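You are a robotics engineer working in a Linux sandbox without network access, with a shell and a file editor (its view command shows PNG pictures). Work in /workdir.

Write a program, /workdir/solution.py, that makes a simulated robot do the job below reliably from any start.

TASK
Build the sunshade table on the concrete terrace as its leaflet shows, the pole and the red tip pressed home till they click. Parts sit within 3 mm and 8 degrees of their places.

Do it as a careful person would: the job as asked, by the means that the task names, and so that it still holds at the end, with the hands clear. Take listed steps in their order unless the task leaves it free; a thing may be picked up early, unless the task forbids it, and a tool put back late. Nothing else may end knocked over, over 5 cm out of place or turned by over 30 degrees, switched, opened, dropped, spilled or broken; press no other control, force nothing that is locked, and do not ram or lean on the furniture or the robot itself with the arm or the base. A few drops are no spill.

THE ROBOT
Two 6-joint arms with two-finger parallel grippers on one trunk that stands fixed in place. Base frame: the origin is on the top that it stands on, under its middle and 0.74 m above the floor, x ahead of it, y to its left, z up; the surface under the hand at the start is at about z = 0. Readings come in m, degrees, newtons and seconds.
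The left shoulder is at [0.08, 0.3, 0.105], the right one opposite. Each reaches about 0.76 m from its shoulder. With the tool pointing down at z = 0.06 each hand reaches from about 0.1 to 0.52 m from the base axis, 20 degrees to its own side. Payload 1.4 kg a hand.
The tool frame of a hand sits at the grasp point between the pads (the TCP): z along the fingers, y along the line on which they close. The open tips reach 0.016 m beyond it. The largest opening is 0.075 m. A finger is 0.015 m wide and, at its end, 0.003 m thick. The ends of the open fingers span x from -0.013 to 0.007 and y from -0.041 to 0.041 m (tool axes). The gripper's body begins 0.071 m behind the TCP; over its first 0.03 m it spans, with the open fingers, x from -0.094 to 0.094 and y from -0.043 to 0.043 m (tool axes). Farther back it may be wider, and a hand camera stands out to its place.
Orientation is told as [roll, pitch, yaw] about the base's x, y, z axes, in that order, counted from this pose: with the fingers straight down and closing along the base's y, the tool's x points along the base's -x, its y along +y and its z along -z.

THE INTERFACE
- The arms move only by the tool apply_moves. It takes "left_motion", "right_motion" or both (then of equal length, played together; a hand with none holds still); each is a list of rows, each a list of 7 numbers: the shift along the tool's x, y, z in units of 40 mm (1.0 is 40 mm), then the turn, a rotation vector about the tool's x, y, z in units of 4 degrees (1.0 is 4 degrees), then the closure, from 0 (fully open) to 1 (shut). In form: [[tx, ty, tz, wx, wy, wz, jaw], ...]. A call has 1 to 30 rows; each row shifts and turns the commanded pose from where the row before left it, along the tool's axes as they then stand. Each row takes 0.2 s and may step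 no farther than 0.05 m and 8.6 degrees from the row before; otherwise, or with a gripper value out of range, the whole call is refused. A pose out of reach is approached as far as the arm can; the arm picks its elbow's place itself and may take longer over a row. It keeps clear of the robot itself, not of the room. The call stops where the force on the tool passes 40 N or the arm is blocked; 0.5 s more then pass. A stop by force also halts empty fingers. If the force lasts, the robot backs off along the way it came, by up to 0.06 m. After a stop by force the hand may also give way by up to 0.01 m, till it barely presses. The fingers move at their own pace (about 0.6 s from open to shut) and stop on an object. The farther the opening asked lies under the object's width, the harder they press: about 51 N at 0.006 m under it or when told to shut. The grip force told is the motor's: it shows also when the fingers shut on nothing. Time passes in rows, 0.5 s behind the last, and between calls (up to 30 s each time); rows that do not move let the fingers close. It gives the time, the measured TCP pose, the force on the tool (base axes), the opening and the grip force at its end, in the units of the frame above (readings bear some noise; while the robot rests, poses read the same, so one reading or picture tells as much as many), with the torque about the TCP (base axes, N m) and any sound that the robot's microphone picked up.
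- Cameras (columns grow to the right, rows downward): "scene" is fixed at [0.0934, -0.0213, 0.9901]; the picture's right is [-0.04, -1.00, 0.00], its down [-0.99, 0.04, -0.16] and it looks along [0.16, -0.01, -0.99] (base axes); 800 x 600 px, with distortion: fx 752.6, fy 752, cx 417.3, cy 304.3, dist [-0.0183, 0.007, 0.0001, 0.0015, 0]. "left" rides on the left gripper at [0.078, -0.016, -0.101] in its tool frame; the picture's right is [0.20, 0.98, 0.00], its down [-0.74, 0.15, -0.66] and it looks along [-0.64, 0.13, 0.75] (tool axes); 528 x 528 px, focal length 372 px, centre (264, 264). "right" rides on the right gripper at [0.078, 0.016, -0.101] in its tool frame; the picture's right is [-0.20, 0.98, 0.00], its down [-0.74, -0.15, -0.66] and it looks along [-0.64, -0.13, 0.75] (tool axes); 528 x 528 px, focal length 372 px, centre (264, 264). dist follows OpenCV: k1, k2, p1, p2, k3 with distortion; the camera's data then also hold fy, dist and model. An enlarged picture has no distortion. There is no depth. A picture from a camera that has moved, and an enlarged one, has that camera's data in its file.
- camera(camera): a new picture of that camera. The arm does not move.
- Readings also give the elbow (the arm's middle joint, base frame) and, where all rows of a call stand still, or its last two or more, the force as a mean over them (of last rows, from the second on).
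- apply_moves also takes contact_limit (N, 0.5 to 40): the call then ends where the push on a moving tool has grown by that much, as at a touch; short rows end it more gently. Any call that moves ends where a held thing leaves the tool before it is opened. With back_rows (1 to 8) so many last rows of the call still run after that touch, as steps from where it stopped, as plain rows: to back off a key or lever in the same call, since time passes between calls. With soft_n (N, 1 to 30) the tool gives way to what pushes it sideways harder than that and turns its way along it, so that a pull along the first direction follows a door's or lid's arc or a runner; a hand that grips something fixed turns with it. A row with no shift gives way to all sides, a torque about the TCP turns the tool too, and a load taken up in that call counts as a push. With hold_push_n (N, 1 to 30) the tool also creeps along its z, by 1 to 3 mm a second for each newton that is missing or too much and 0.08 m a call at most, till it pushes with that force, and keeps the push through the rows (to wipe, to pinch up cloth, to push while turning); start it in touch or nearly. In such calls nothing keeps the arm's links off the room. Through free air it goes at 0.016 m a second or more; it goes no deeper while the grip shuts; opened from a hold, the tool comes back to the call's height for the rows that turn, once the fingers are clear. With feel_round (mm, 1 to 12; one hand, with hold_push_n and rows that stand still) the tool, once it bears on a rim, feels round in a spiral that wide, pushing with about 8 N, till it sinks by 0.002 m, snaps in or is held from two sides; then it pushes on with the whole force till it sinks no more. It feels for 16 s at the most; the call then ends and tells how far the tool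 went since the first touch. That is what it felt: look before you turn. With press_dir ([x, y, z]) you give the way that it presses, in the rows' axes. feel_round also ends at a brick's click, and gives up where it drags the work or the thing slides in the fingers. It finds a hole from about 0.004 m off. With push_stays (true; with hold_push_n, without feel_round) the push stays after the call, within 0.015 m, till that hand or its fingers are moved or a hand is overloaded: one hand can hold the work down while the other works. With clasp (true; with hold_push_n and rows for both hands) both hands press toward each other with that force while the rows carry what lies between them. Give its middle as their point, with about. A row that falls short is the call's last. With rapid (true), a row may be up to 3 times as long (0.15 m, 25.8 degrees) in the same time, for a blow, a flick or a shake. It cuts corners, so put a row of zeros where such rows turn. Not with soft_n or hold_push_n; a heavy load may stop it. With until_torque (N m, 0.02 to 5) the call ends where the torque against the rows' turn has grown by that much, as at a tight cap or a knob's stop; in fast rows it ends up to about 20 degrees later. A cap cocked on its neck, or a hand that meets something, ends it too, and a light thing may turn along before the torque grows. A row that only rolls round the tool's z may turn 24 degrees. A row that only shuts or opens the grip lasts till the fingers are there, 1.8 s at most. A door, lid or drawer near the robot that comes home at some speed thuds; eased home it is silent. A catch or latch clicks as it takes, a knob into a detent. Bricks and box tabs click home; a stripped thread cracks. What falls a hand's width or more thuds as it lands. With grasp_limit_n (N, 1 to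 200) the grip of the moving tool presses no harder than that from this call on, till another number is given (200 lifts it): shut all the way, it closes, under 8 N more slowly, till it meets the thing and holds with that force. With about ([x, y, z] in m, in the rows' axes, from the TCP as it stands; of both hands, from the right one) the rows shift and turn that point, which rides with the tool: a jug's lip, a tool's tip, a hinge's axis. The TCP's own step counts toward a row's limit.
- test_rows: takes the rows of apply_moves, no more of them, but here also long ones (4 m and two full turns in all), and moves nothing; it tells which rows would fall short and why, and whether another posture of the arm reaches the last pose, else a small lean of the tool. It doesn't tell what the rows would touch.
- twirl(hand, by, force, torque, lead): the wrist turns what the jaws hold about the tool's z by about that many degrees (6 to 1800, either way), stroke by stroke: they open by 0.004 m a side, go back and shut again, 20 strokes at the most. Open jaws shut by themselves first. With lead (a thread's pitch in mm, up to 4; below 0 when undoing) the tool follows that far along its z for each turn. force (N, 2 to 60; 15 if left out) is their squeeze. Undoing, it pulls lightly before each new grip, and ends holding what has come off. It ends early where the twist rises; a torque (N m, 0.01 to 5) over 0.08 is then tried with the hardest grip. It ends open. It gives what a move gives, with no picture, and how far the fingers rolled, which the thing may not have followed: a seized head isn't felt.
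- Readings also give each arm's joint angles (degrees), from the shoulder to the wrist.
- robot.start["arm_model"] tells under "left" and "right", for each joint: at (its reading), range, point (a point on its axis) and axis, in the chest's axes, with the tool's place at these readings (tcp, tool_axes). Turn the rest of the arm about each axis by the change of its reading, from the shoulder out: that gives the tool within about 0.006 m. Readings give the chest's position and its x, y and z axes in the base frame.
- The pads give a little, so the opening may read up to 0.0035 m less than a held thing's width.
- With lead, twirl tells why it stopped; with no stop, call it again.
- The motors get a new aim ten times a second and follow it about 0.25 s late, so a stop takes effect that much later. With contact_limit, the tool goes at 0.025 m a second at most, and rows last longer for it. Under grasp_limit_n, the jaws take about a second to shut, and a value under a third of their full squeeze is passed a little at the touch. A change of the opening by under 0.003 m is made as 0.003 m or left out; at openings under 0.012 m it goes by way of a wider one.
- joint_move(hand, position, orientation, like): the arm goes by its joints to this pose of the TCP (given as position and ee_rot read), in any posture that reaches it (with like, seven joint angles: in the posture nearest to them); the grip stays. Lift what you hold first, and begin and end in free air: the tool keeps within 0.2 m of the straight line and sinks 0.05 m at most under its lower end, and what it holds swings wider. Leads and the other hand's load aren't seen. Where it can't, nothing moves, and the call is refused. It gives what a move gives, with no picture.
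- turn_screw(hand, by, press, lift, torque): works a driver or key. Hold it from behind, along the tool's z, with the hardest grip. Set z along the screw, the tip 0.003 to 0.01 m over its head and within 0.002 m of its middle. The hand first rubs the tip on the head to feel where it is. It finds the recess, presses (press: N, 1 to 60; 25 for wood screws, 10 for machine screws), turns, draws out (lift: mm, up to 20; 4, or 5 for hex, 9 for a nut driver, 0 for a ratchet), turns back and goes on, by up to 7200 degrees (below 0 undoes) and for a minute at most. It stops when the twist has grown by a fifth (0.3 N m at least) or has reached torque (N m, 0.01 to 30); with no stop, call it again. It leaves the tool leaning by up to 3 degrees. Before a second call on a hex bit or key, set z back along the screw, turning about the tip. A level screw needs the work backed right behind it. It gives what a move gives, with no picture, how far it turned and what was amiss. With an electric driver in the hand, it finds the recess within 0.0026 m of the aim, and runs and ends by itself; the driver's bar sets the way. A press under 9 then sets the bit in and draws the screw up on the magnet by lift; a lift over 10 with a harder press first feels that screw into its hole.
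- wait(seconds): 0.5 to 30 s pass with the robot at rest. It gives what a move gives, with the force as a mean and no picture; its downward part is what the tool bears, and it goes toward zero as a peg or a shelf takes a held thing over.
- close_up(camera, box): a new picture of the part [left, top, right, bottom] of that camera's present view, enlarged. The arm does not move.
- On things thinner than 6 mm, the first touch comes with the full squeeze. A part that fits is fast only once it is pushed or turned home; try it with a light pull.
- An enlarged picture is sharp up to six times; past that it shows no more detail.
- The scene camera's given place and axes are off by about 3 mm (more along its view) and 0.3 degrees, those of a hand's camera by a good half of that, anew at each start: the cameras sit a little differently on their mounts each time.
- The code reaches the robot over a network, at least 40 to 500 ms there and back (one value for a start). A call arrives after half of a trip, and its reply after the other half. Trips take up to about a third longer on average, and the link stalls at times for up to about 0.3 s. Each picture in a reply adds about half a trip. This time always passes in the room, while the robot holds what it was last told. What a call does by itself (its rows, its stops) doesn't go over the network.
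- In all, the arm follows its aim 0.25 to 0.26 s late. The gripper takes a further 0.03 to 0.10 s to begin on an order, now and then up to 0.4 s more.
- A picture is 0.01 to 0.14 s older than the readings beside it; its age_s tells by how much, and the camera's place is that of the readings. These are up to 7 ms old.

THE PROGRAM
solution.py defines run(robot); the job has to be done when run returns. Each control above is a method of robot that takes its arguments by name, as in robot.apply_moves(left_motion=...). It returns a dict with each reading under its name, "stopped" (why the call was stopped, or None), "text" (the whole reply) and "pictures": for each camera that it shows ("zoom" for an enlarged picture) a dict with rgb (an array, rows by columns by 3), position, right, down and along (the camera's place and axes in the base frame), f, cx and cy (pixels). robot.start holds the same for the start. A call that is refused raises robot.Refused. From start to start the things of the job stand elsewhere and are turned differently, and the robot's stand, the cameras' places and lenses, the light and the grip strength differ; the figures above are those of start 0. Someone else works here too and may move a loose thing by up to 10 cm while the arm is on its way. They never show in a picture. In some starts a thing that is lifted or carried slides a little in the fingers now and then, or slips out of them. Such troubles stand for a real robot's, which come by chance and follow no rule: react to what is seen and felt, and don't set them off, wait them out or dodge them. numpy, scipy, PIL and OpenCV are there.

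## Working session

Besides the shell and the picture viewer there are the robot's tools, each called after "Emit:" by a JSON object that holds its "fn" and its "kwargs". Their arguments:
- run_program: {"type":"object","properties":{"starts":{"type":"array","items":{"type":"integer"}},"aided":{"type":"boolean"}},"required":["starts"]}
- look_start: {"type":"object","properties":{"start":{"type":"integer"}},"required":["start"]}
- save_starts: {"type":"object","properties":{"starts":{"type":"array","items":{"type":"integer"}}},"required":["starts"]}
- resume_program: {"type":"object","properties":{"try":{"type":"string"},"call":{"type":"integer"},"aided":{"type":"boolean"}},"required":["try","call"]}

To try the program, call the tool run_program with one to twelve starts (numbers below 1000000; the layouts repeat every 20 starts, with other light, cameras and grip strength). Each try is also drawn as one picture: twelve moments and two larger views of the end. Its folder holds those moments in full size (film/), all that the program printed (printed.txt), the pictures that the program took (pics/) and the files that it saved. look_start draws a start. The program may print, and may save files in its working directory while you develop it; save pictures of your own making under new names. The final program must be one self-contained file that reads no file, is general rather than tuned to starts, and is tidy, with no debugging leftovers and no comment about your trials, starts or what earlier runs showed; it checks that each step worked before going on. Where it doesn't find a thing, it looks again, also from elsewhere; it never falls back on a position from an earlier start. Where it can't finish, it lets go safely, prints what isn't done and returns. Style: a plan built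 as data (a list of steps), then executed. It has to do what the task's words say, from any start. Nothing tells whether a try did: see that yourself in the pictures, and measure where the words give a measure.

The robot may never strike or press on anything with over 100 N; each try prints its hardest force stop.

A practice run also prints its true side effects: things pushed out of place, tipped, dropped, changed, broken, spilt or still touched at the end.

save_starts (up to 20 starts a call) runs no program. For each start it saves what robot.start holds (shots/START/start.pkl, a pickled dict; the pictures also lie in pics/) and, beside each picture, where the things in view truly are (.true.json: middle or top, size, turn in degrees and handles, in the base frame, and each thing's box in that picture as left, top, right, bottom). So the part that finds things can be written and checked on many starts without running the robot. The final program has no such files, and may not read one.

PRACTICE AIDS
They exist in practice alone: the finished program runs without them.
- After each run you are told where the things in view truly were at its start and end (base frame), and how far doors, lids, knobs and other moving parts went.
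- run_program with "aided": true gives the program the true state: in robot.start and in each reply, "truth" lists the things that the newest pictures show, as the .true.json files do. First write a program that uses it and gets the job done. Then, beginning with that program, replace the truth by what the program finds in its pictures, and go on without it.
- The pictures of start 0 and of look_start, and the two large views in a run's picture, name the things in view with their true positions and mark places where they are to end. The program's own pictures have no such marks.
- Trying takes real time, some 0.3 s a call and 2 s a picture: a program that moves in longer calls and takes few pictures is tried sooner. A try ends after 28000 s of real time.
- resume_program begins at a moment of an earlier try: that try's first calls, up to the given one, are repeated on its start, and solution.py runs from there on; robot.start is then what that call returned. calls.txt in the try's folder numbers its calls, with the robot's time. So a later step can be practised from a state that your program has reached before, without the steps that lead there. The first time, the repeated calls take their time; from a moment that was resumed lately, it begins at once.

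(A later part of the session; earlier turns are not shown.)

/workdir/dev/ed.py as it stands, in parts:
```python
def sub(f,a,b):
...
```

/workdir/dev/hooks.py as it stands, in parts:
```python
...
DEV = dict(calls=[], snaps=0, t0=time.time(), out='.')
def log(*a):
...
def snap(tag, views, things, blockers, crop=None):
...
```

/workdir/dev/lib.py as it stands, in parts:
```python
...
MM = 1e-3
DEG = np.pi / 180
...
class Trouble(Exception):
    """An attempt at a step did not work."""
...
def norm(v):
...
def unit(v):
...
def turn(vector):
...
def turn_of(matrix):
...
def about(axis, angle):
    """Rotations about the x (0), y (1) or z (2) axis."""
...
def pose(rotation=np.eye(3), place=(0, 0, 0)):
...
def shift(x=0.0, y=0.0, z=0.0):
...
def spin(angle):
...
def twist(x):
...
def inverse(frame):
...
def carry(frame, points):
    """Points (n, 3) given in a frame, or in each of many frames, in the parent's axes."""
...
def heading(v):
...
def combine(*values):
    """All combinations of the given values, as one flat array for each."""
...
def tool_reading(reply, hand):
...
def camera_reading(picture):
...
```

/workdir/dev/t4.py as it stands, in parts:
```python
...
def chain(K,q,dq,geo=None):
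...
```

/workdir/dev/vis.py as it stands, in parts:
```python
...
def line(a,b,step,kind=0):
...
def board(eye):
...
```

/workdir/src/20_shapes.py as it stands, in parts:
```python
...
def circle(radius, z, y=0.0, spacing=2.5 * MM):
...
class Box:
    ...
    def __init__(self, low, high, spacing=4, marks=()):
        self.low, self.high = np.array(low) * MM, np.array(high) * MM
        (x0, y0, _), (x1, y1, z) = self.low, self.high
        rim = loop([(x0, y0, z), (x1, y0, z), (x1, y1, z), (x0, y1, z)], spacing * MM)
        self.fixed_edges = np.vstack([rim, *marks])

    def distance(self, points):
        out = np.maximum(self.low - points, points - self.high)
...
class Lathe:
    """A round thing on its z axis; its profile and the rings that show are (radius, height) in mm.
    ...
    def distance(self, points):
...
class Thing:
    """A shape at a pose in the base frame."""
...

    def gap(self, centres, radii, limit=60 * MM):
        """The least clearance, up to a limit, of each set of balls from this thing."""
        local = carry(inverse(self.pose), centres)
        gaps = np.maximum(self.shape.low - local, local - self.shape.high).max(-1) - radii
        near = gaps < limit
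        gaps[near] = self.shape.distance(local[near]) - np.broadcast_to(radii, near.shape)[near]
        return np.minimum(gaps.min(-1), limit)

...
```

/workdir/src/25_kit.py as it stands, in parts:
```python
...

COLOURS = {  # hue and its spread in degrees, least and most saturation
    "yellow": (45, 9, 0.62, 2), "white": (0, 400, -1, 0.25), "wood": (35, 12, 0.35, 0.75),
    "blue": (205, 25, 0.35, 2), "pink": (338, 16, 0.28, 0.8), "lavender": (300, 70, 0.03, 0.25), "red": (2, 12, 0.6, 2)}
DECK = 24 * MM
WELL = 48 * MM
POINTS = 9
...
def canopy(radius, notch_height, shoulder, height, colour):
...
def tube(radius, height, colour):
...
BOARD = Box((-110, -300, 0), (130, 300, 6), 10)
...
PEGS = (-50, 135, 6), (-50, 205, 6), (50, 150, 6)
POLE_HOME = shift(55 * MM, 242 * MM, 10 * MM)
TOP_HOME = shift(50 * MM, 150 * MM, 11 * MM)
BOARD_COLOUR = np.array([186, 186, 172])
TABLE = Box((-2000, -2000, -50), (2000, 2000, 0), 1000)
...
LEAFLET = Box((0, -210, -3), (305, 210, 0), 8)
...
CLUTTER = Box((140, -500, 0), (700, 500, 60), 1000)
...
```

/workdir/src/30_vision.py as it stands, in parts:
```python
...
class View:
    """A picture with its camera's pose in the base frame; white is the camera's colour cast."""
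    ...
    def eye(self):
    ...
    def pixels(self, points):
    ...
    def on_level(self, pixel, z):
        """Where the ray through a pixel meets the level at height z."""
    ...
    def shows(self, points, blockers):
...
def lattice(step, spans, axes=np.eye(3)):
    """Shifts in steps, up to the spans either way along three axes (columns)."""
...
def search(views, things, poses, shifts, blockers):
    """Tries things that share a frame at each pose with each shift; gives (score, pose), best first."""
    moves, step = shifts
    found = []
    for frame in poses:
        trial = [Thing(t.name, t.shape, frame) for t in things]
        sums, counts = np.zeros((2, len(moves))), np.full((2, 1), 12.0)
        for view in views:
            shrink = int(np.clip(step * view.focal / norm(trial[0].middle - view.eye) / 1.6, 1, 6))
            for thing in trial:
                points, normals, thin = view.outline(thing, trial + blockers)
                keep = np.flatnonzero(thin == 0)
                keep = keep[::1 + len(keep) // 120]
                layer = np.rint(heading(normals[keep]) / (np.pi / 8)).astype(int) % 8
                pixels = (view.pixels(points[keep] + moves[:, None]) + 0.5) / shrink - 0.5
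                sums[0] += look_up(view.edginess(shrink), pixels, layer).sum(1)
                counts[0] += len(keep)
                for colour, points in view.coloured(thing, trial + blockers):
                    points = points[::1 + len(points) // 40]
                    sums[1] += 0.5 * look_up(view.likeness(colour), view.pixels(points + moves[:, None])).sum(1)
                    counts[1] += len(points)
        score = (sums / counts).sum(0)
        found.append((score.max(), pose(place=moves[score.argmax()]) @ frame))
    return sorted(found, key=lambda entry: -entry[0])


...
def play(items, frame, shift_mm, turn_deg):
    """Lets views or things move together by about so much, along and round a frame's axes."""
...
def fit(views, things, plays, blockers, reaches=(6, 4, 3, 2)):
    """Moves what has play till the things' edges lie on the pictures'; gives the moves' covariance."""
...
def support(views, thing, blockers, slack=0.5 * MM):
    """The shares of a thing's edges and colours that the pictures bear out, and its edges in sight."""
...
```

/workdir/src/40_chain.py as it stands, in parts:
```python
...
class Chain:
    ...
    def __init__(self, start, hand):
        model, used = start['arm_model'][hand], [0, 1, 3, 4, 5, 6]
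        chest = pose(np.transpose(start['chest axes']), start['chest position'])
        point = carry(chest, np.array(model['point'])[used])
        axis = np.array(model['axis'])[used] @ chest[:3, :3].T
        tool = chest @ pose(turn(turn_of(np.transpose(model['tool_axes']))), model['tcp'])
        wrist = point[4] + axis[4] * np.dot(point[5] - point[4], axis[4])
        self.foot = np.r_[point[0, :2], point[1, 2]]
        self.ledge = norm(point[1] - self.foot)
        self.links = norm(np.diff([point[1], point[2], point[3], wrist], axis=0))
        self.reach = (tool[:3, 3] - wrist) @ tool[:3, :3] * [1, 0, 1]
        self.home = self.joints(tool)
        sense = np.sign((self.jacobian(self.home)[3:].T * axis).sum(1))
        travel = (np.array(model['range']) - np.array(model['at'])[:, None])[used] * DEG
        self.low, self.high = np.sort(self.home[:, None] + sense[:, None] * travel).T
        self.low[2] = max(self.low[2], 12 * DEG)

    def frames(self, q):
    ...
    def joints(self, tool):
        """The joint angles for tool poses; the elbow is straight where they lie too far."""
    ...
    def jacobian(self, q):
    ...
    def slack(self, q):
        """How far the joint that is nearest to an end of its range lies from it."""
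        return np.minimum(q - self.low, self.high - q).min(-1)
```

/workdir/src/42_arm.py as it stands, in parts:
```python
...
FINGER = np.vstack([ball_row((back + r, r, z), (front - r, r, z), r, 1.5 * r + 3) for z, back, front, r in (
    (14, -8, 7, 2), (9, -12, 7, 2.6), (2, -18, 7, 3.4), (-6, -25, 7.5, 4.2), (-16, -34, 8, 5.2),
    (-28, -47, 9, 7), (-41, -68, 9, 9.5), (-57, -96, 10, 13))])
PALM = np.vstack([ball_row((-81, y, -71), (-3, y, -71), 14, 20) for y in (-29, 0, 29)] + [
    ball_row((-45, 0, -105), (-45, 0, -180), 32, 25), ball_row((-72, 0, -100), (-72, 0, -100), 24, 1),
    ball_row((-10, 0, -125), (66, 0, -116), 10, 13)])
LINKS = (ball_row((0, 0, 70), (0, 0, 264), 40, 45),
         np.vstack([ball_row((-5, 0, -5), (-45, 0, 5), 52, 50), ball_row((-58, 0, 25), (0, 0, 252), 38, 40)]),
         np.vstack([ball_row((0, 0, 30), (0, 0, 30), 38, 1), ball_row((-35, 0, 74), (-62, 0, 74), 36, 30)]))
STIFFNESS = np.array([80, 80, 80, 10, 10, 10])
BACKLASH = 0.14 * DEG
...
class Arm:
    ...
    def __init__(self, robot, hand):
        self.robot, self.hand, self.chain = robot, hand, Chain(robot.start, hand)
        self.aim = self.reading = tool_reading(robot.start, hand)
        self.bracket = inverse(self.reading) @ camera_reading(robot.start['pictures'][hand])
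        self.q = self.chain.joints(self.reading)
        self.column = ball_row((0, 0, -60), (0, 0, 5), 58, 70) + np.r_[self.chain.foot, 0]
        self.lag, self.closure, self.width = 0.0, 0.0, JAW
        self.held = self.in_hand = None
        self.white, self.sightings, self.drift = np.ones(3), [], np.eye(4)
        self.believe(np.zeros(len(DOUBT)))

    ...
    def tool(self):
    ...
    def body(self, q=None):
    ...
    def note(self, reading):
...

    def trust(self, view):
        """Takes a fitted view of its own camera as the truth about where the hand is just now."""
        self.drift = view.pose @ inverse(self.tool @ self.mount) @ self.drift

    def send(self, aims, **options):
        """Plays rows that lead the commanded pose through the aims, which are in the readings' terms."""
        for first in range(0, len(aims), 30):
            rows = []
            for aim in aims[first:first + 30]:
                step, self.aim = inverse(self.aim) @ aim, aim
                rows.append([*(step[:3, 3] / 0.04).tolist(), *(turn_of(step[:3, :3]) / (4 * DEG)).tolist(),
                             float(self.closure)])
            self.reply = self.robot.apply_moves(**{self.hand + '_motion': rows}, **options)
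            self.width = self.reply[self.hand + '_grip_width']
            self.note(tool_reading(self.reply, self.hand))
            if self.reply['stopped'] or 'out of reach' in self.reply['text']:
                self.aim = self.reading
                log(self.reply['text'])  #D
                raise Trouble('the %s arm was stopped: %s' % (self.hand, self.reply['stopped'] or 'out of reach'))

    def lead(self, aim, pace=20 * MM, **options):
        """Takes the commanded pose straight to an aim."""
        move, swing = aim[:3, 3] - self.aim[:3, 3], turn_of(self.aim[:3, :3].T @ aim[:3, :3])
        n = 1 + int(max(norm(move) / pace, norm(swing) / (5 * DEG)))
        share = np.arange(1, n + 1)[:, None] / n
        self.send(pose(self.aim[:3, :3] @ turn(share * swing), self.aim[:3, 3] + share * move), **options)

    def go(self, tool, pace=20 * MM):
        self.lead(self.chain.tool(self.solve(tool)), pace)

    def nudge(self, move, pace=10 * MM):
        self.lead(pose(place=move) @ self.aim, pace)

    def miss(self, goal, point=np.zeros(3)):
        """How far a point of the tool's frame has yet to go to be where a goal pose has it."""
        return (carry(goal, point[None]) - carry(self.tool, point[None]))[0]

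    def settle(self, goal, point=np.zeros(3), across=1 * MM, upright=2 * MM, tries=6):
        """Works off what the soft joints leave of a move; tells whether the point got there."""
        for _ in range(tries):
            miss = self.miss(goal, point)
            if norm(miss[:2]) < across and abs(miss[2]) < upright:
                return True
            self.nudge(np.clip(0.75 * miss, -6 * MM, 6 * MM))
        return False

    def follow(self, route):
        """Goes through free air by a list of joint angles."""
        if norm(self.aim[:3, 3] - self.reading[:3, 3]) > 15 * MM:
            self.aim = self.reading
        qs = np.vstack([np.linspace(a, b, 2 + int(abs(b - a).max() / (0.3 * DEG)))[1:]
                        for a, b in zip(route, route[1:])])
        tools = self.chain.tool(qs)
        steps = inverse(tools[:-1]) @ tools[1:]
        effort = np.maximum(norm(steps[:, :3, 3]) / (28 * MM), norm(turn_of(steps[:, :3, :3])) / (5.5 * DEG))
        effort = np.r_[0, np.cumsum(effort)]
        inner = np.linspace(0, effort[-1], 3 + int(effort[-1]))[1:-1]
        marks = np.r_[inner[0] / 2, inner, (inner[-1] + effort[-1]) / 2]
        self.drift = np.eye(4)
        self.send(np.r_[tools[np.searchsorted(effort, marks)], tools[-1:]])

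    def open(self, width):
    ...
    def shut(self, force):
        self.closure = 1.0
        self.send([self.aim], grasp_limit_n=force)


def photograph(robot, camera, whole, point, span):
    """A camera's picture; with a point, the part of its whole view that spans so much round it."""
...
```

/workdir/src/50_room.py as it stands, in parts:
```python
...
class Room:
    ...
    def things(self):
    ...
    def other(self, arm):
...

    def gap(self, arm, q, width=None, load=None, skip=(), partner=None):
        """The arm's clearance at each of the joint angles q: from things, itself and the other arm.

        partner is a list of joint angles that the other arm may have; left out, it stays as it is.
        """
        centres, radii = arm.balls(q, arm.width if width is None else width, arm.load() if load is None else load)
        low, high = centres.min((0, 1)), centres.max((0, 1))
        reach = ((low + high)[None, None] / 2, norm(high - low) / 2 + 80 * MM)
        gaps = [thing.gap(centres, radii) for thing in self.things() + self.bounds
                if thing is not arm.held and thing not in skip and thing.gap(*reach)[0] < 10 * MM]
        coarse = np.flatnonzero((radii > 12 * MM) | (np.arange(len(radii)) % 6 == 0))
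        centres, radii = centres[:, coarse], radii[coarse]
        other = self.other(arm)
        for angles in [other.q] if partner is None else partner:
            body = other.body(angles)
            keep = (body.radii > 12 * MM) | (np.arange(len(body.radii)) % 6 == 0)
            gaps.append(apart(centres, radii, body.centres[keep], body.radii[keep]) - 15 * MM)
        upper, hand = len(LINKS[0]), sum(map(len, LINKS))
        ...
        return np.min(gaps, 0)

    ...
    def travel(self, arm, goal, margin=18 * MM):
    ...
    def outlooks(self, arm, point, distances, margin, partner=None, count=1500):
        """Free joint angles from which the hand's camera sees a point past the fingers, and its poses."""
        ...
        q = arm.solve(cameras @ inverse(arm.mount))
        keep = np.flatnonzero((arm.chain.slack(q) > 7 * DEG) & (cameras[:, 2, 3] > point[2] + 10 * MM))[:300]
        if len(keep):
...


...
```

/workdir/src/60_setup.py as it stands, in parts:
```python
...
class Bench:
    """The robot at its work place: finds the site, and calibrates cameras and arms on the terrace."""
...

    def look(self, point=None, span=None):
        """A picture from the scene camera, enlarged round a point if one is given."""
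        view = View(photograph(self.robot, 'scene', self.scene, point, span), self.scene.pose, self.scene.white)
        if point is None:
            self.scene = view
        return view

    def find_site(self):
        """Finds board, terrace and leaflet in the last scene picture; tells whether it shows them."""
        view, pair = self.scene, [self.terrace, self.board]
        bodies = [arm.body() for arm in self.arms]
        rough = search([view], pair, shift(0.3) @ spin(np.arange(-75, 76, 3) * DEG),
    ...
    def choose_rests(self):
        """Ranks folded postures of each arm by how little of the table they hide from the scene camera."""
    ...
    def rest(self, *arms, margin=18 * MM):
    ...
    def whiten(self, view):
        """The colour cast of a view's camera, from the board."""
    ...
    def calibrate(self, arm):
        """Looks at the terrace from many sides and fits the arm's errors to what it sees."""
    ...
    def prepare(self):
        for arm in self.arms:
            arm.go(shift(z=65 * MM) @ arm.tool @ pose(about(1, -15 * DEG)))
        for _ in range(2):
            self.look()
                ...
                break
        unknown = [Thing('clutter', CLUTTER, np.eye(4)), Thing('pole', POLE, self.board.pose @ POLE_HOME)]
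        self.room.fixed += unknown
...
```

```bash
cd /workdir && python3 - <<'E'
import sys;sys.path.insert(0,'dev')
from ed import sub
# ---- kit
s=open('src/25_kit.py').read()
a=s.index('COLOURS = {');b=s.index('DECK = ')
s=s[:a]+'''COLOURS = {  # hue and its spread in degrees, least and most saturation
    'yellow': (46, 10, 0.56, 2), 'white': (0, 400, -1, 0.3), 'wood': (36, 12, 0.33, 0.85), 'blue': (207, 25, 0.25, 2),
    'pink': (339, 17, 0.26, 0.8), 'lavender': (305, 80, 0.008, 0.22), 'red': (4, 15, 0.52, 2)}
'''+s[b:]
s=s.replace("POLE_HOME = shift(55 * MM, 242 * MM, 10 * MM)\nTOP_HOME = shift(50 * MM, 150 * MM, 11 * MM)\n","")
a=s.index('STOOL = ')
s=s[:a]+'''
# holds: (height on the part's axis, place along the fingers) in mm, best first.  squeeze: grip force in N.
# leans: the tilts in degrees at which it can rest.  period: the turn in degrees after which it looks the same.
# two_way: both ends are alike.  holder: where the board keeps it, in mm.
Kind = namedtuple('Kind', 'shape holds squeeze leans period two_way holder', defaults=(10, False, None))

STOOL = Kind(Lathe([(10.9, 0), (12, 1.2), (12, 28.9), (14, 29), (14, 35.5), (12.5, 37)],
                   [(12, 1.2), (12, 28.9), (14, 29), (13.6, 36.3)], [('white', -1, 27), ('yellow', 29.5, 38)]),
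             [(33, 7), (33, 10), (14, 7)], 20, (0, 86, 180))
POLE = Kind(Lathe([(2.8, 0), (4, 1.5), (4, 145.5), (2.8, 147)], colours=[('wood', -1, 148)]),
            [(125, 4), (110, 13)], 40, (90,), two_way=True, holder=(55, 242, 10))
SHORT_SLEEVE = Kind(tube(8, 30, 'blue'), [(21, 7), (21, 11), (21, 13)], 12, (0, 90), two_way=True)
LONG_SLEEVE = Kind(tube(8, 50, 'pink'), [(40, 7), (38, 11), (38, 13)], 12, (0, 90), two_way=True)
TABLE_TOP = Kind(tube(27.8, 8, 'wood'), [(4, 10), (6, 13)], 20, (0,), two_way=True, holder=(50, 150, 11))
LARGE_CANOPY = Kind(canopy(64, 3.4, 25.4, 42, 'lavender'), [(37, 9), (38, 12)], 12, (0,), 360 // POINTS)
SMALL_CANOPY = Kind(canopy(34, 2, 13, 28, 'pink'), [(23, 9), (24, 12)], 12, (0,), 360 // POINTS)
TIP = Kind(Lathe([(7, 0), (7, 15), (3.9, 20), (1, 21)], [(4.3, 0), (7, 0), (7, 15), (3.9, 20)], [('red', -1, 22)]),
           [(9, 11), (9, 13)], 20, (0, 90))


class Part(Thing):
    """A part of the kit; seat is its pose on the terrace once it is built in."""

    def __init__(self, name, kind):
        super().__init__(name, kind.shape)
        self.kind, self.seat, self.last_seen = kind, None, None

    def resting(self):
        """Its poses at rest on the level z = 0, with its middle over the origin."""
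        frames = []
        for lean in self.kind.leans:
            turns = np.arange(0, 180 if self.kind.two_way else 360, 10) if lean % 180 else np.zeros(1)
            turns = np.arange(0, self.kind.period, 4) if self.kind.period > 10 else turns
            leaning = pose(about(1, lean * DEG)) @ shift(z=-self.shape.height / 2)
            frames += list(shift(z=-carry(leaning, self.shape.skin)[:, 2].min()) @ spin(turns * DEG) @ leaning)
        return np.array(frames)

    def leeway(self, shift_mm, tilt_deg):
        """Play for a fit: shifts along the base's axes, tilts and, for a canopy, its turn."""
        centre = pose(place=self.middle)
        return [play([self], centre @ pose(self.pose[:3, :3]), 0, (tilt_deg, tilt_deg, 4 * (self.kind.period > 10))),
                play([self], centre, shift_mm, 0)]


# ---------------------------------------------------------------- the plan
# seat: y and z of the part's foot on the terrace, in mm.  mouth: the height at which its foot enters.
# slides: it may be let go above its seat, because the pole guides it down.

Step = namedtuple('Step', 'name kind seat mouth slides press', defaults=(False, False))

PLAN = [
    Step('left stool', STOOL, (48, 12), 24),
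    Step('right stool', STOOL, (-48, 12), 24),
    Step('bamboo pole', POLE, (0, 10), 24, press=True),
    Step('short blue sleeve', SHORT_SLEEVE, (0, 24), 157, slides=True),
    Step('round table top', TABLE_TOP, (0, 54), 157, slides=True),
    Step('long pink sleeve', LONG_SLEEVE, (0, 62), 157, slides=True),
    Step('large canopy', LARGE_CANOPY, (0, 90), 157, slides=True),
    Step('small canopy', SMALL_CANOPY, (0, 121), 157, slides=True),
    Step('red tip', TIP, (0, 149), 157, press=True),
]
'''
open('src/25_kit.py','w').write(s)

# ---- shapes
sub('20_shapes.py','''    def gap(self, centres, radii, limit=60 * MM):
        """The least clearance, up to a limit, of each set of balls from this thing."""''','''    def gap(self, centres, radii, weights=1, limit=60 * MM):
        """The least weighted clearance, up to a limit, of each set of balls from this thing."""''')
sub('20_shapes.py',"np.minimum(gaps.min(-1), limit)","np.minimum((gaps * weights).min(-1), limit)")
sub('20_shapes.py',"        self.fixed_edges = np.vstack([rim, *marks])\n","        self.fixed_edges = np.vstack([rim, *marks])\n        self.skin = np.transpose(combine(*zip(self.low, self.high)))\n")
# ---- vision
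sub('30_vision.py',"        score = (sums / counts).sum(0)\n","        score = (sums / counts).sum(0) - 0.04 * (norm(moves) / (norm(moves).max() + MM)) ** 2\n")
sub('40_chain.py',"        self.low[2] = max(self.low[2], 12 * DEG)\n","        self.low[[2, 5]], self.high[5] = (12 * DEG, -112 * DEG), 112 * DEG\n")
sub('40_chain.py','''        return np.minimum(q - self.low, self.high - q).min(-1)
''','''        return np.minimum(q - self.low, self.high - q).min(-1)

    def usable(self, q):
        """Whether postures keep off the joints' ends and off the arm's own axis, where it swings about."""
        wrist = self.frames(q)[3][..., :2, 3] - self.foot[:2]
        return (self.slack(q) > 7 * DEG) & (norm(wrist) > 0.1) & (q[..., 1] > -45 * DEG) & (abs(q[..., 4]) < 70 * DEG)
''')

# ---- arm
s=open('src/42_arm.py').read()
a=s.index("    def look(self, point=None");b=s.index("    def trust(")
s=s[:a]+'''    def look(self, point=None, span=None):
        """A picture from the hand's camera once it is still, enlarged round a point if one is given."""
        for _ in range(3):
            before, whole = self.reading, View(self.robot.start['pictures'][self.hand], self.tool @ self.mount)
            picture = photograph(self.robot, self.hand, whole, point, span)
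            self.note(camera_reading(picture) @ inverse(self.bracket))
            if norm((self.reading - before)[:3, 3]) < 0.8 * MM and abs(self.reading - before).max() < 0.5 * DEG:
                break
        return View(picture, self.tool @ self.mount, self.white)

'''+s[b:]
a=s.index("    def send(self");b=s.index("    def follow(")
s=s[:a]+'''    def send(self, aims, **options):
        """Plays rows that lead the commanded pose through the aims, which are in the readings' terms."""
        for first in range(0, len(aims), 30):
            path = np.array([self.aim, *aims[first:first + 30]])
            steps = inverse(path[:-1]) @ path[1:]
            rows = np.c_[steps[:, :3, 3] / 0.04, turn_of(steps[:, :3, :3]) / (4 * DEG), np.full(len(steps), self.closure)]
            try:
                reply = self.robot.apply_moves(**{self.hand + '_motion': rows.tolist()}, **options)
            except self.robot.Refused as refusal:
                raise Trouble('the %s arm refused a move: %s' % (self.hand, refusal))
            self.aim, self.width = path[-1], reply[self.hand + '_grip_width']
            self.clicked |= 'click' in reply['text'].lower()
            self.note(tool_reading(reply, self.hand))
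            heard(reply)  #D
            if reply['stopped'] or 'out of reach' in reply['text']:
                self.aim = self.reading
                raise Trouble('the %s arm was stopped: %s' % (self.hand, reply['stopped'] or 'out of reach'))

    def straight(self, aim, pace=20 * MM):
        """Aims that take the commanded pose straight to the last of them."""
        move, swing = aim[:3, 3] - self.aim[:3, 3], turn_of(self.aim[:3, :3].T @ aim[:3, :3])
        n = 1 + int(max(norm(move) / pace, norm(swing) / (5 * DEG)))
        share = np.arange(1, n + 1)[:, None] / n
        return pose(self.aim[:3, :3] @ turn(share * swing), self.aim[:3, 3] + share * move)

    def nudge(self, move, swing=np.zeros(3), point=np.zeros(3), pace=10 * MM):
        """Shifts the commanded pose and turns it about a point of the tool's frame."""
        pivot = pose(place=carry(self.aim, point[None])[0])
        self.send(self.straight(pivot @ twist(np.r_[move, swing]) @ inverse(pivot) @ self.aim, pace))

    def miss(self, goal, point):
        """What a point of the tool's frame lacks of where a goal pose has it, and the turn that the tool lacks."""
        return carry(goal - self.tool, point[None])[0], turn_of(goal[:3, :3] @ self.tool[:3, :3].T)

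    def settle(self, goal, point=np.zeros(3), across=1.5 * MM, askew=1 * DEG):
        """Goes to a pose through free air, and works off what the soft joints leave of the move."""
        for count in range(7):
            move, swing = self.miss(goal, point)
            if norm(move[:2]) < across and abs(move[2]) < 3 * MM and norm(swing) < askew:
                break
            gain = 0.75 if count else 1
            self.nudge(gain * move, gain * swing * (norm(swing) > 0.7 * askew), point)

    def glide(self, goal, point=np.zeros(3), across=1 * MM, step=6 * MM):
        """Goes up or down to a pose in steps, each only while a point of the tool keeps to the plumb line.

        Gives the height that is left: more than a millimetre or so if something is in the way.
        """
        way = np.sign(self.miss(goal, point)[0][2])
        least, unanswered, waited = np.inf, 0.0, 0
        for _ in range(150):
            move, swing = self.miss(goal, point)
            left = way * move[2]
            trace('glide', move / MM, swing / DEG)  #D
            if left < least - 0.7 * MM:
                least, unanswered = left, 0.0
            if left < 1 * MM or unanswered > 9 * MM:
                break
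            waited = 0 if norm(move[:2]) < across * (1 + 0.15 * waited) else waited + 1
            advance = 0 if waited else np.clip(left, 1.5 * MM, step)
            unanswered += advance
            self.nudge(np.r_[0.75 * move[:2], way * advance], 0.3 * swing * (norm(swing) > 0.7 * DEG), point)
        return left

    def press(self, most):
        """Presses straight down, harder and harder till something clicks; tells whether it did."""
        eased, self.clicked = self.aim, False
        yields = self.chain.jacobian(self.q)[2] / STIFFNESS
        try:
            for force in np.arange(4, most + 1, 4):
                self.send(self.straight(self.chain.tool(self.chain.joints(eased) - force * yields), 4 * MM))
                trace('press', force, self.tool[:3, 3] / MM, DEV['calls'][-1][2][self.hand + '_wrist_force'])  #D
                if self.clicked:
                    break
        except Trouble as trouble:
            print(trouble)
        self.send(self.straight(pose(eased[:3, :3], self.reading[:3, 3])))
        return self.clicked

'''+s[b:]
s=s.replace('''        if norm(self.aim[:3, 3] - self.reading[:3, 3]) > 15 * MM:
            self.aim = self.reading
''','')
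s=s.replace("        self.send(np.r_[tools[np.searchsorted(effort, marks)], tools[-1:]])","        aims = tools[np.searchsorted(effort, marks)]\n        self.send([*self.straight(aims[0]), *aims[1:], tools[-1]])")
s=s.replace("        self.held = self.in_hand = None\n","        self.held, self.in_hand, self.clicked = None, None, False\n")
s=s.replace('''        self.closure = 1.0
        self.send([self.aim], grasp_limit_n=force)''','''        self.closure = 1.0
        self.send([self.aim], grasp_limit_n=force)''')
s=s.replace("STIFFNESS = np","""# The fingers, and their ends most of all, may come closer to the work than the rest of an arm.
NIMBLE = np.r_[np.ones(sum(map(len, LINKS)) + len(PALM) + 1), np.tile(np.where(FINGER[:, 2] > 0, 6, 2.5), 2)]
STIFFNESS = np""",1)
open('src/42_arm.py','w').write(s)

# ---- room
sub('50_room.py',"def gap(self, arm, q, width=None, load=None, skip=(), partner=None):","def gap(self, arm, q, width=None, load=None, skip=(), close=(), partner=None):")
sub('50_room.py',"        partner is a list","        close are things that the fingers may all but touch.\n        partner is a list")
sub('50_room.py',"        gaps = [thing.gap(centres, radii) for thing in self.things() + self.bounds\n","        nimble = np.r_[NIMBLE, np.ones(len(radii) - len(NIMBLE))]\n        gaps = [thing.gap(centres, radii, nimble if thing in close else 1) for thing in self.things() + self.bounds\n")
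sub('50_room.py',"(arm.chain.slack(q) > 7 * DEG) &","arm.chain.usable(q) &")
sub('60_setup.py',"            arm.go(shift(z=65 * MM) @ arm.tool @ pose(about(1, -15 * DEG)))","            arm.send(arm.straight(shift(z=65 * MM) @ arm.aim @ pose(about(1, -15 * DEG))))")
s=open('src/60_setup.py').read()
a=s.index("        unknown = [");
s=s[:a]+'''        unknown = [Thing('clutter', CLUTTER, np.eye(4)), Thing('pole', POLE.shape, self.held_by_board(POLE))]
        self.room.bounds += unknown
        self.choose_rests()
        self.rest(margin=40 * MM)
        self.look()
        if not self.find_site():
            raise Trouble('the terrace is not to be seen')
        self.scene.white = np.median(self.whiten(self.scene), 0)
        snap('site', [self.scene], [self.terrace, self.board, Thing('l', LEAFLET, self.leaflet.pose)], self.room.blockers())  #D
        unknown[1].pose = self.held_by_board(POLE)
        self.room.bounds += unknown
        for arm in self.arms:
            self.calibrate(arm)
            self.rest(arm)
        del self.room.bounds[-2:]

    def held_by_board(self, kind):
        return self.board.pose @ shift(*np.array(kind.holder) * MM)

    def ground(self, point):
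        """The height of the surface under a point."""
        for slab in self.terrace, self.board:
            x, y, _ = carry(inverse(slab.pose), point[None])[0]
            if slab.shape.low[0] < x < slab.shape.high[0] and slab.shape.low[1] < y < slab.shape.high[1]:
                return slab.shape.high[2]
        return 0.0
'''
open('src/60_setup.py','w').write(s)
E
cat > src/65_find.py <<'E'


# ---------------------------------------------------------------- finding the parts

class Finder:
    """Keeps the parts' poses up to date."""

    def __init__(self, bench):
        self.bench, self.room = bench, bench.room

    def others(self, part):
        return [thing for thing in self.room.blockers() if thing is not part]

    def loose(self):
        """The parts that lie about, the largest first."""
        parts = [part for part in self.room.parts if part.seat is None and all(a.held is not part for a in self.room.arms)]
        return sorted(parts, key=lambda part: -part.shape.radius)

    def borne_out(self, views, part, least=0.5):
        edges, colours, seen = support(views, part, self.room.blockers())
        log('  support', part.name, '%.2f %.2f %d' % (edges, colours, seen))  #D
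        return seen > 15 and edges > least and colours > 0.35 and edges + colours > 2 * least + 0.05

    def blots(self, view, part):
        """The pixels round which a view has most of a part's colour, leaving out what is known."""
        likeness = view.likeness(part.shape.colours[-1][0]).copy()
        known = [t for t in self.room.things() if t is not part and t.name not in ('table', 'board', 'terrace')]
        for thing in known:
            corners = view.pixels(carry(thing.pose, thing.shape.skin)).clip(-9999, 9999).astype('i4')
            cv2.fillConvexPoly(likeness, cv2.convexHull(corners), 0)
        size = part.shape.radius * view.focal / view.eye[2]
        heat, blots = cv2.GaussianBlur(likeness, (0, 0), 0.6 * size), []
        for _ in range(40):
            _, peak, _, pixel = cv2.minMaxLoc(heat)
            if peak < 0.15 or len(blots) == 4:
                break
            cv2.circle(heat, pixel, int(2 * size), 0, -1)
            point = view.on_level(np.array(pixel), 15 * MM)[None]
            if CLUTTER.distance(point)[0] < 0.15 and view.shows(point, [arm.body() for arm in self.room.arms])[0]:
                blots.append(np.array(pixel))
        return blots

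    def guesses(self, view, part):
        """Likely poses of a part in a whole view, best first."""
        frames, blockers, found = part.resting(), self.others(part), []
        if part.kind.holder:
            yield self.bench.held_by_board(part.kind)
            centre = self.bench.terrace.middle if part.last_seen is None else part.last_seen
            for level in 0, BOARD.high[2]:
                found += search([view], [part], shift(*centre[:2], level) @ frames, lattice(3 * MM, (0.2, 0.3, 0)), blockers)[:2]
        else:
            centres = carry(frames, part.shape.colours[-1][1]).mean(1)
            reach = 6 * MM + 0.3 * part.shape.radius
            for pixel in self.blots(view, part):
                level = self.bench.ground(view.on_level(pixel, 15 * MM))
                places = np.array([view.on_level(pixel, level + z) for z in centres[:, 2]]) - centres
                found += search([view], [part], pose(place=places) @ frames, lattice(reach / 6, (reach, reach, 0)), blockers)[:1]
        yield from (frame for _, frame in sorted(found, key=lambda entry: -entry[0])[:3])

    def examine(self, camera, part, guess):
        """Takes an enlarged picture round a guess and fits the part to it; tells whether it is there."""
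        part.pose = guess
        middle = part.middle
        view = camera.look(middle, norm(part.shape.high - part.shape.low) + 40 * MM)
        frames = [guess, *(shift(*middle[:2], self.bench.ground(middle)) @ part.resting())]
        part.pose = search([view], [part], frames, lattice(1 * MM, (10 * MM, 10 * MM, 0)), self.others(part))[0][1]
        fit([view], [part], part.leeway((4, 4, 1), 2), self.room.blockers())
        snap('find ' + part.name, [view], [part], self.room.blockers(), (part.middle, 0.5 * norm(part.shape.high - part.shape.low) + 0.015))  #D
        if not self.borne_out([view], part):
            part.pose = None
        return part.pose is not None

    def sweep(self, camera):
        """Looks with one camera for the parts that are missing, and drops those that have gone."""
        view = camera.look()
        if camera is self.bench:
            self.bench.follow_terrace()
            for part in self.loose():
                if part.pose is not None:
                    edges, colours, seen = support([view], part, self.room.blockers())
                    if seen > 30 and (colours < 0.3 or edges + colours < 0.8):
                        log('gone', part.name, '%.2f %.2f %d' % (edges, colours, seen))  #D
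                        part.last_seen, part.pose = part.middle, None
        for part in self.loose():
            if part.pose is None:
                any(self.examine(camera, part, guess) for guess in self.guesses(view, part))
                compare(self.bench, part)  #D

    def survey(self, wanted):
        """Brings all poses up to date; while the wanted part is missing, looks again from elsewhere."""
        bench = self.bench
        bench.rest()
        self.sweep(bench)
        for choice in 3, 8, 14:
            if wanted.pose is None:
                for arm in bench.arms:
                    self.room.travel(arm, bench.rests[arm][choice % len(bench.rests[arm])])
                self.sweep(bench)
        for y, x in zip(*combine((0.3, -0.3, 0.1, -0.1, 0.48, -0.48), (0.22, 0.45))):
            if wanted.pose is None:
                arm, spot = bench.arms[int(y < 0)], np.array([x, y, 0])
                bench.rest(self.room.other(arm))
                q, cameras = self.room.outlooks(arm, spot, (0.28, 0.36), 30 * MM)
                if len(q):
                    self.room.travel(arm, q[unit(cameras[:, :3, 3] - spot)[:, 2].argmax()])
                    self.sweep(arm)
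        bench.rest()
        if wanted.pose is None:
            raise Trouble('the %s is nowhere to be seen' % wanted.name)
E
cat >> src/60_setup.py <<'E'

    def follow_terrace(self):
        """Finds the terrace anew, with all that is built on it, in the last scene picture."""
        terrace, blockers = self.terrace, [b for b in self.room.blockers() if b is not self.terrace]
        before = terrace.pose
        for step, swing in (1 * MM, 1 * DEG), (4 * MM, 4 * DEG):
            terrace.pose = search([self.scene], [terrace], before @ spin(np.arange(-8, 9) * swing),
                                  lattice(step, (30 * step, 30 * step, 0)), blockers)[0][1]
            fit([self.scene], [terrace], [play([terrace], terrace.pose, (3, 3, 0), (0, 0, 2))], blockers)
            edges, _, seen = support([self.scene], terrace, blockers)
            log('terrace', (inverse(before) @ terrace.pose)[:3, 3] / MM, '%.1f deg %.2f %d' % (heading((inverse(before) @ terrace.pose)[:, 0]) / DEG, edges, seen))  #D
            if edges > 0.45 and seen > 60:
                break
        else:
            terrace.pose = before
        for part in self.room.parts:
            if part.seat is not None:
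                part.pose = terrace.pose @ part.seat
E
cat >> dev/hooks.py <<'E'
TRACE = []
def trace(*a):
    with open(DEV['out'] + '/trace.txt', 'a') as f: print('[%d]' % len(DEV['calls']), *a, file=f)
def heard(reply):
    extra = [l for l in reply['text'].splitlines() if not l.startswith(('t:', 'left', 'right', 'chest'))]
    if extra or reply['stopped']: log('TEXT', extra, reply['stopped'])
TRUE_NAMES = {'left stool': 'toy stool', 'right stool': 'toy stool', 'short blue sleeve': 'short paper sleeve', 'long pink sleeve': 'long paper sleeve', 'red tip': 'sunshade tip'}
def compare(bench, part):
    if part.pose is None: return log('  MISSING', part.name)
    rel = carry(inverse(bench.terrace.pose), part.middle[None])[0] / MM
    tr = DEV['calls'][-1][2].get('truth') if DEV['calls'] else None
    DEV['ter'] = ([t for t in tr or [] if t['name'] == 'concrete terrace'] or [DEV.get('ter')])[0]
    c = [t for t in tr or [] if t['name'] == TRUE_NAMES.get(part.name, part.name)]
    msg = ''
    if c and DEV['ter']:
        off = np.r_[bench.terrace.pose[:2, 3] - DEV['ter']['centre'][:2], 0]
        t = min(c, key=lambda t: norm(t['centre'] + off - part.middle)); msg = 'err %s true tilt %s' % ((part.middle - t['centre'] - off) / MM, t['tilt'])
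    log('  at', part.name, rel, 'tilt %.1f' % (np.arccos(np.clip(part.pose[2, 2], -1, 1)) / DEG), msg)
E
cat > dev/exp5.py <<'E'
def run(robot):
    b=Bench(robot)
    for arm in b.arms: arm.send(arm.straight(shift(z=65 * MM) @ arm.aim @ pose(about(1, -15 * DEG))))
    b.look(); b.find_site()
    b.room.bounds+=[Thing('clutter', CLUTTER, np.eye(4)), Thing('pole', POLE.shape, b.held_by_board(POLE))]
    b.choose_rests(); b.rest(margin=.04); b.look(); b.find_site(); b.scene.white = np.median(b.whiten(b.scene), 0)
    b.room.parts=[Part(s.name,s.kind) for s in PLAN]
    f=Finder(b); f.sweep(b); f.sweep(b)
    pickle.dump((b.terrace.pose,b.leaflet.pose,[p.pose for p in b.room.parts]),open('parts.pkl','wb'))
E
python3 build.py dev dev/exp5.py
```

```text
dev 1292 lines
```

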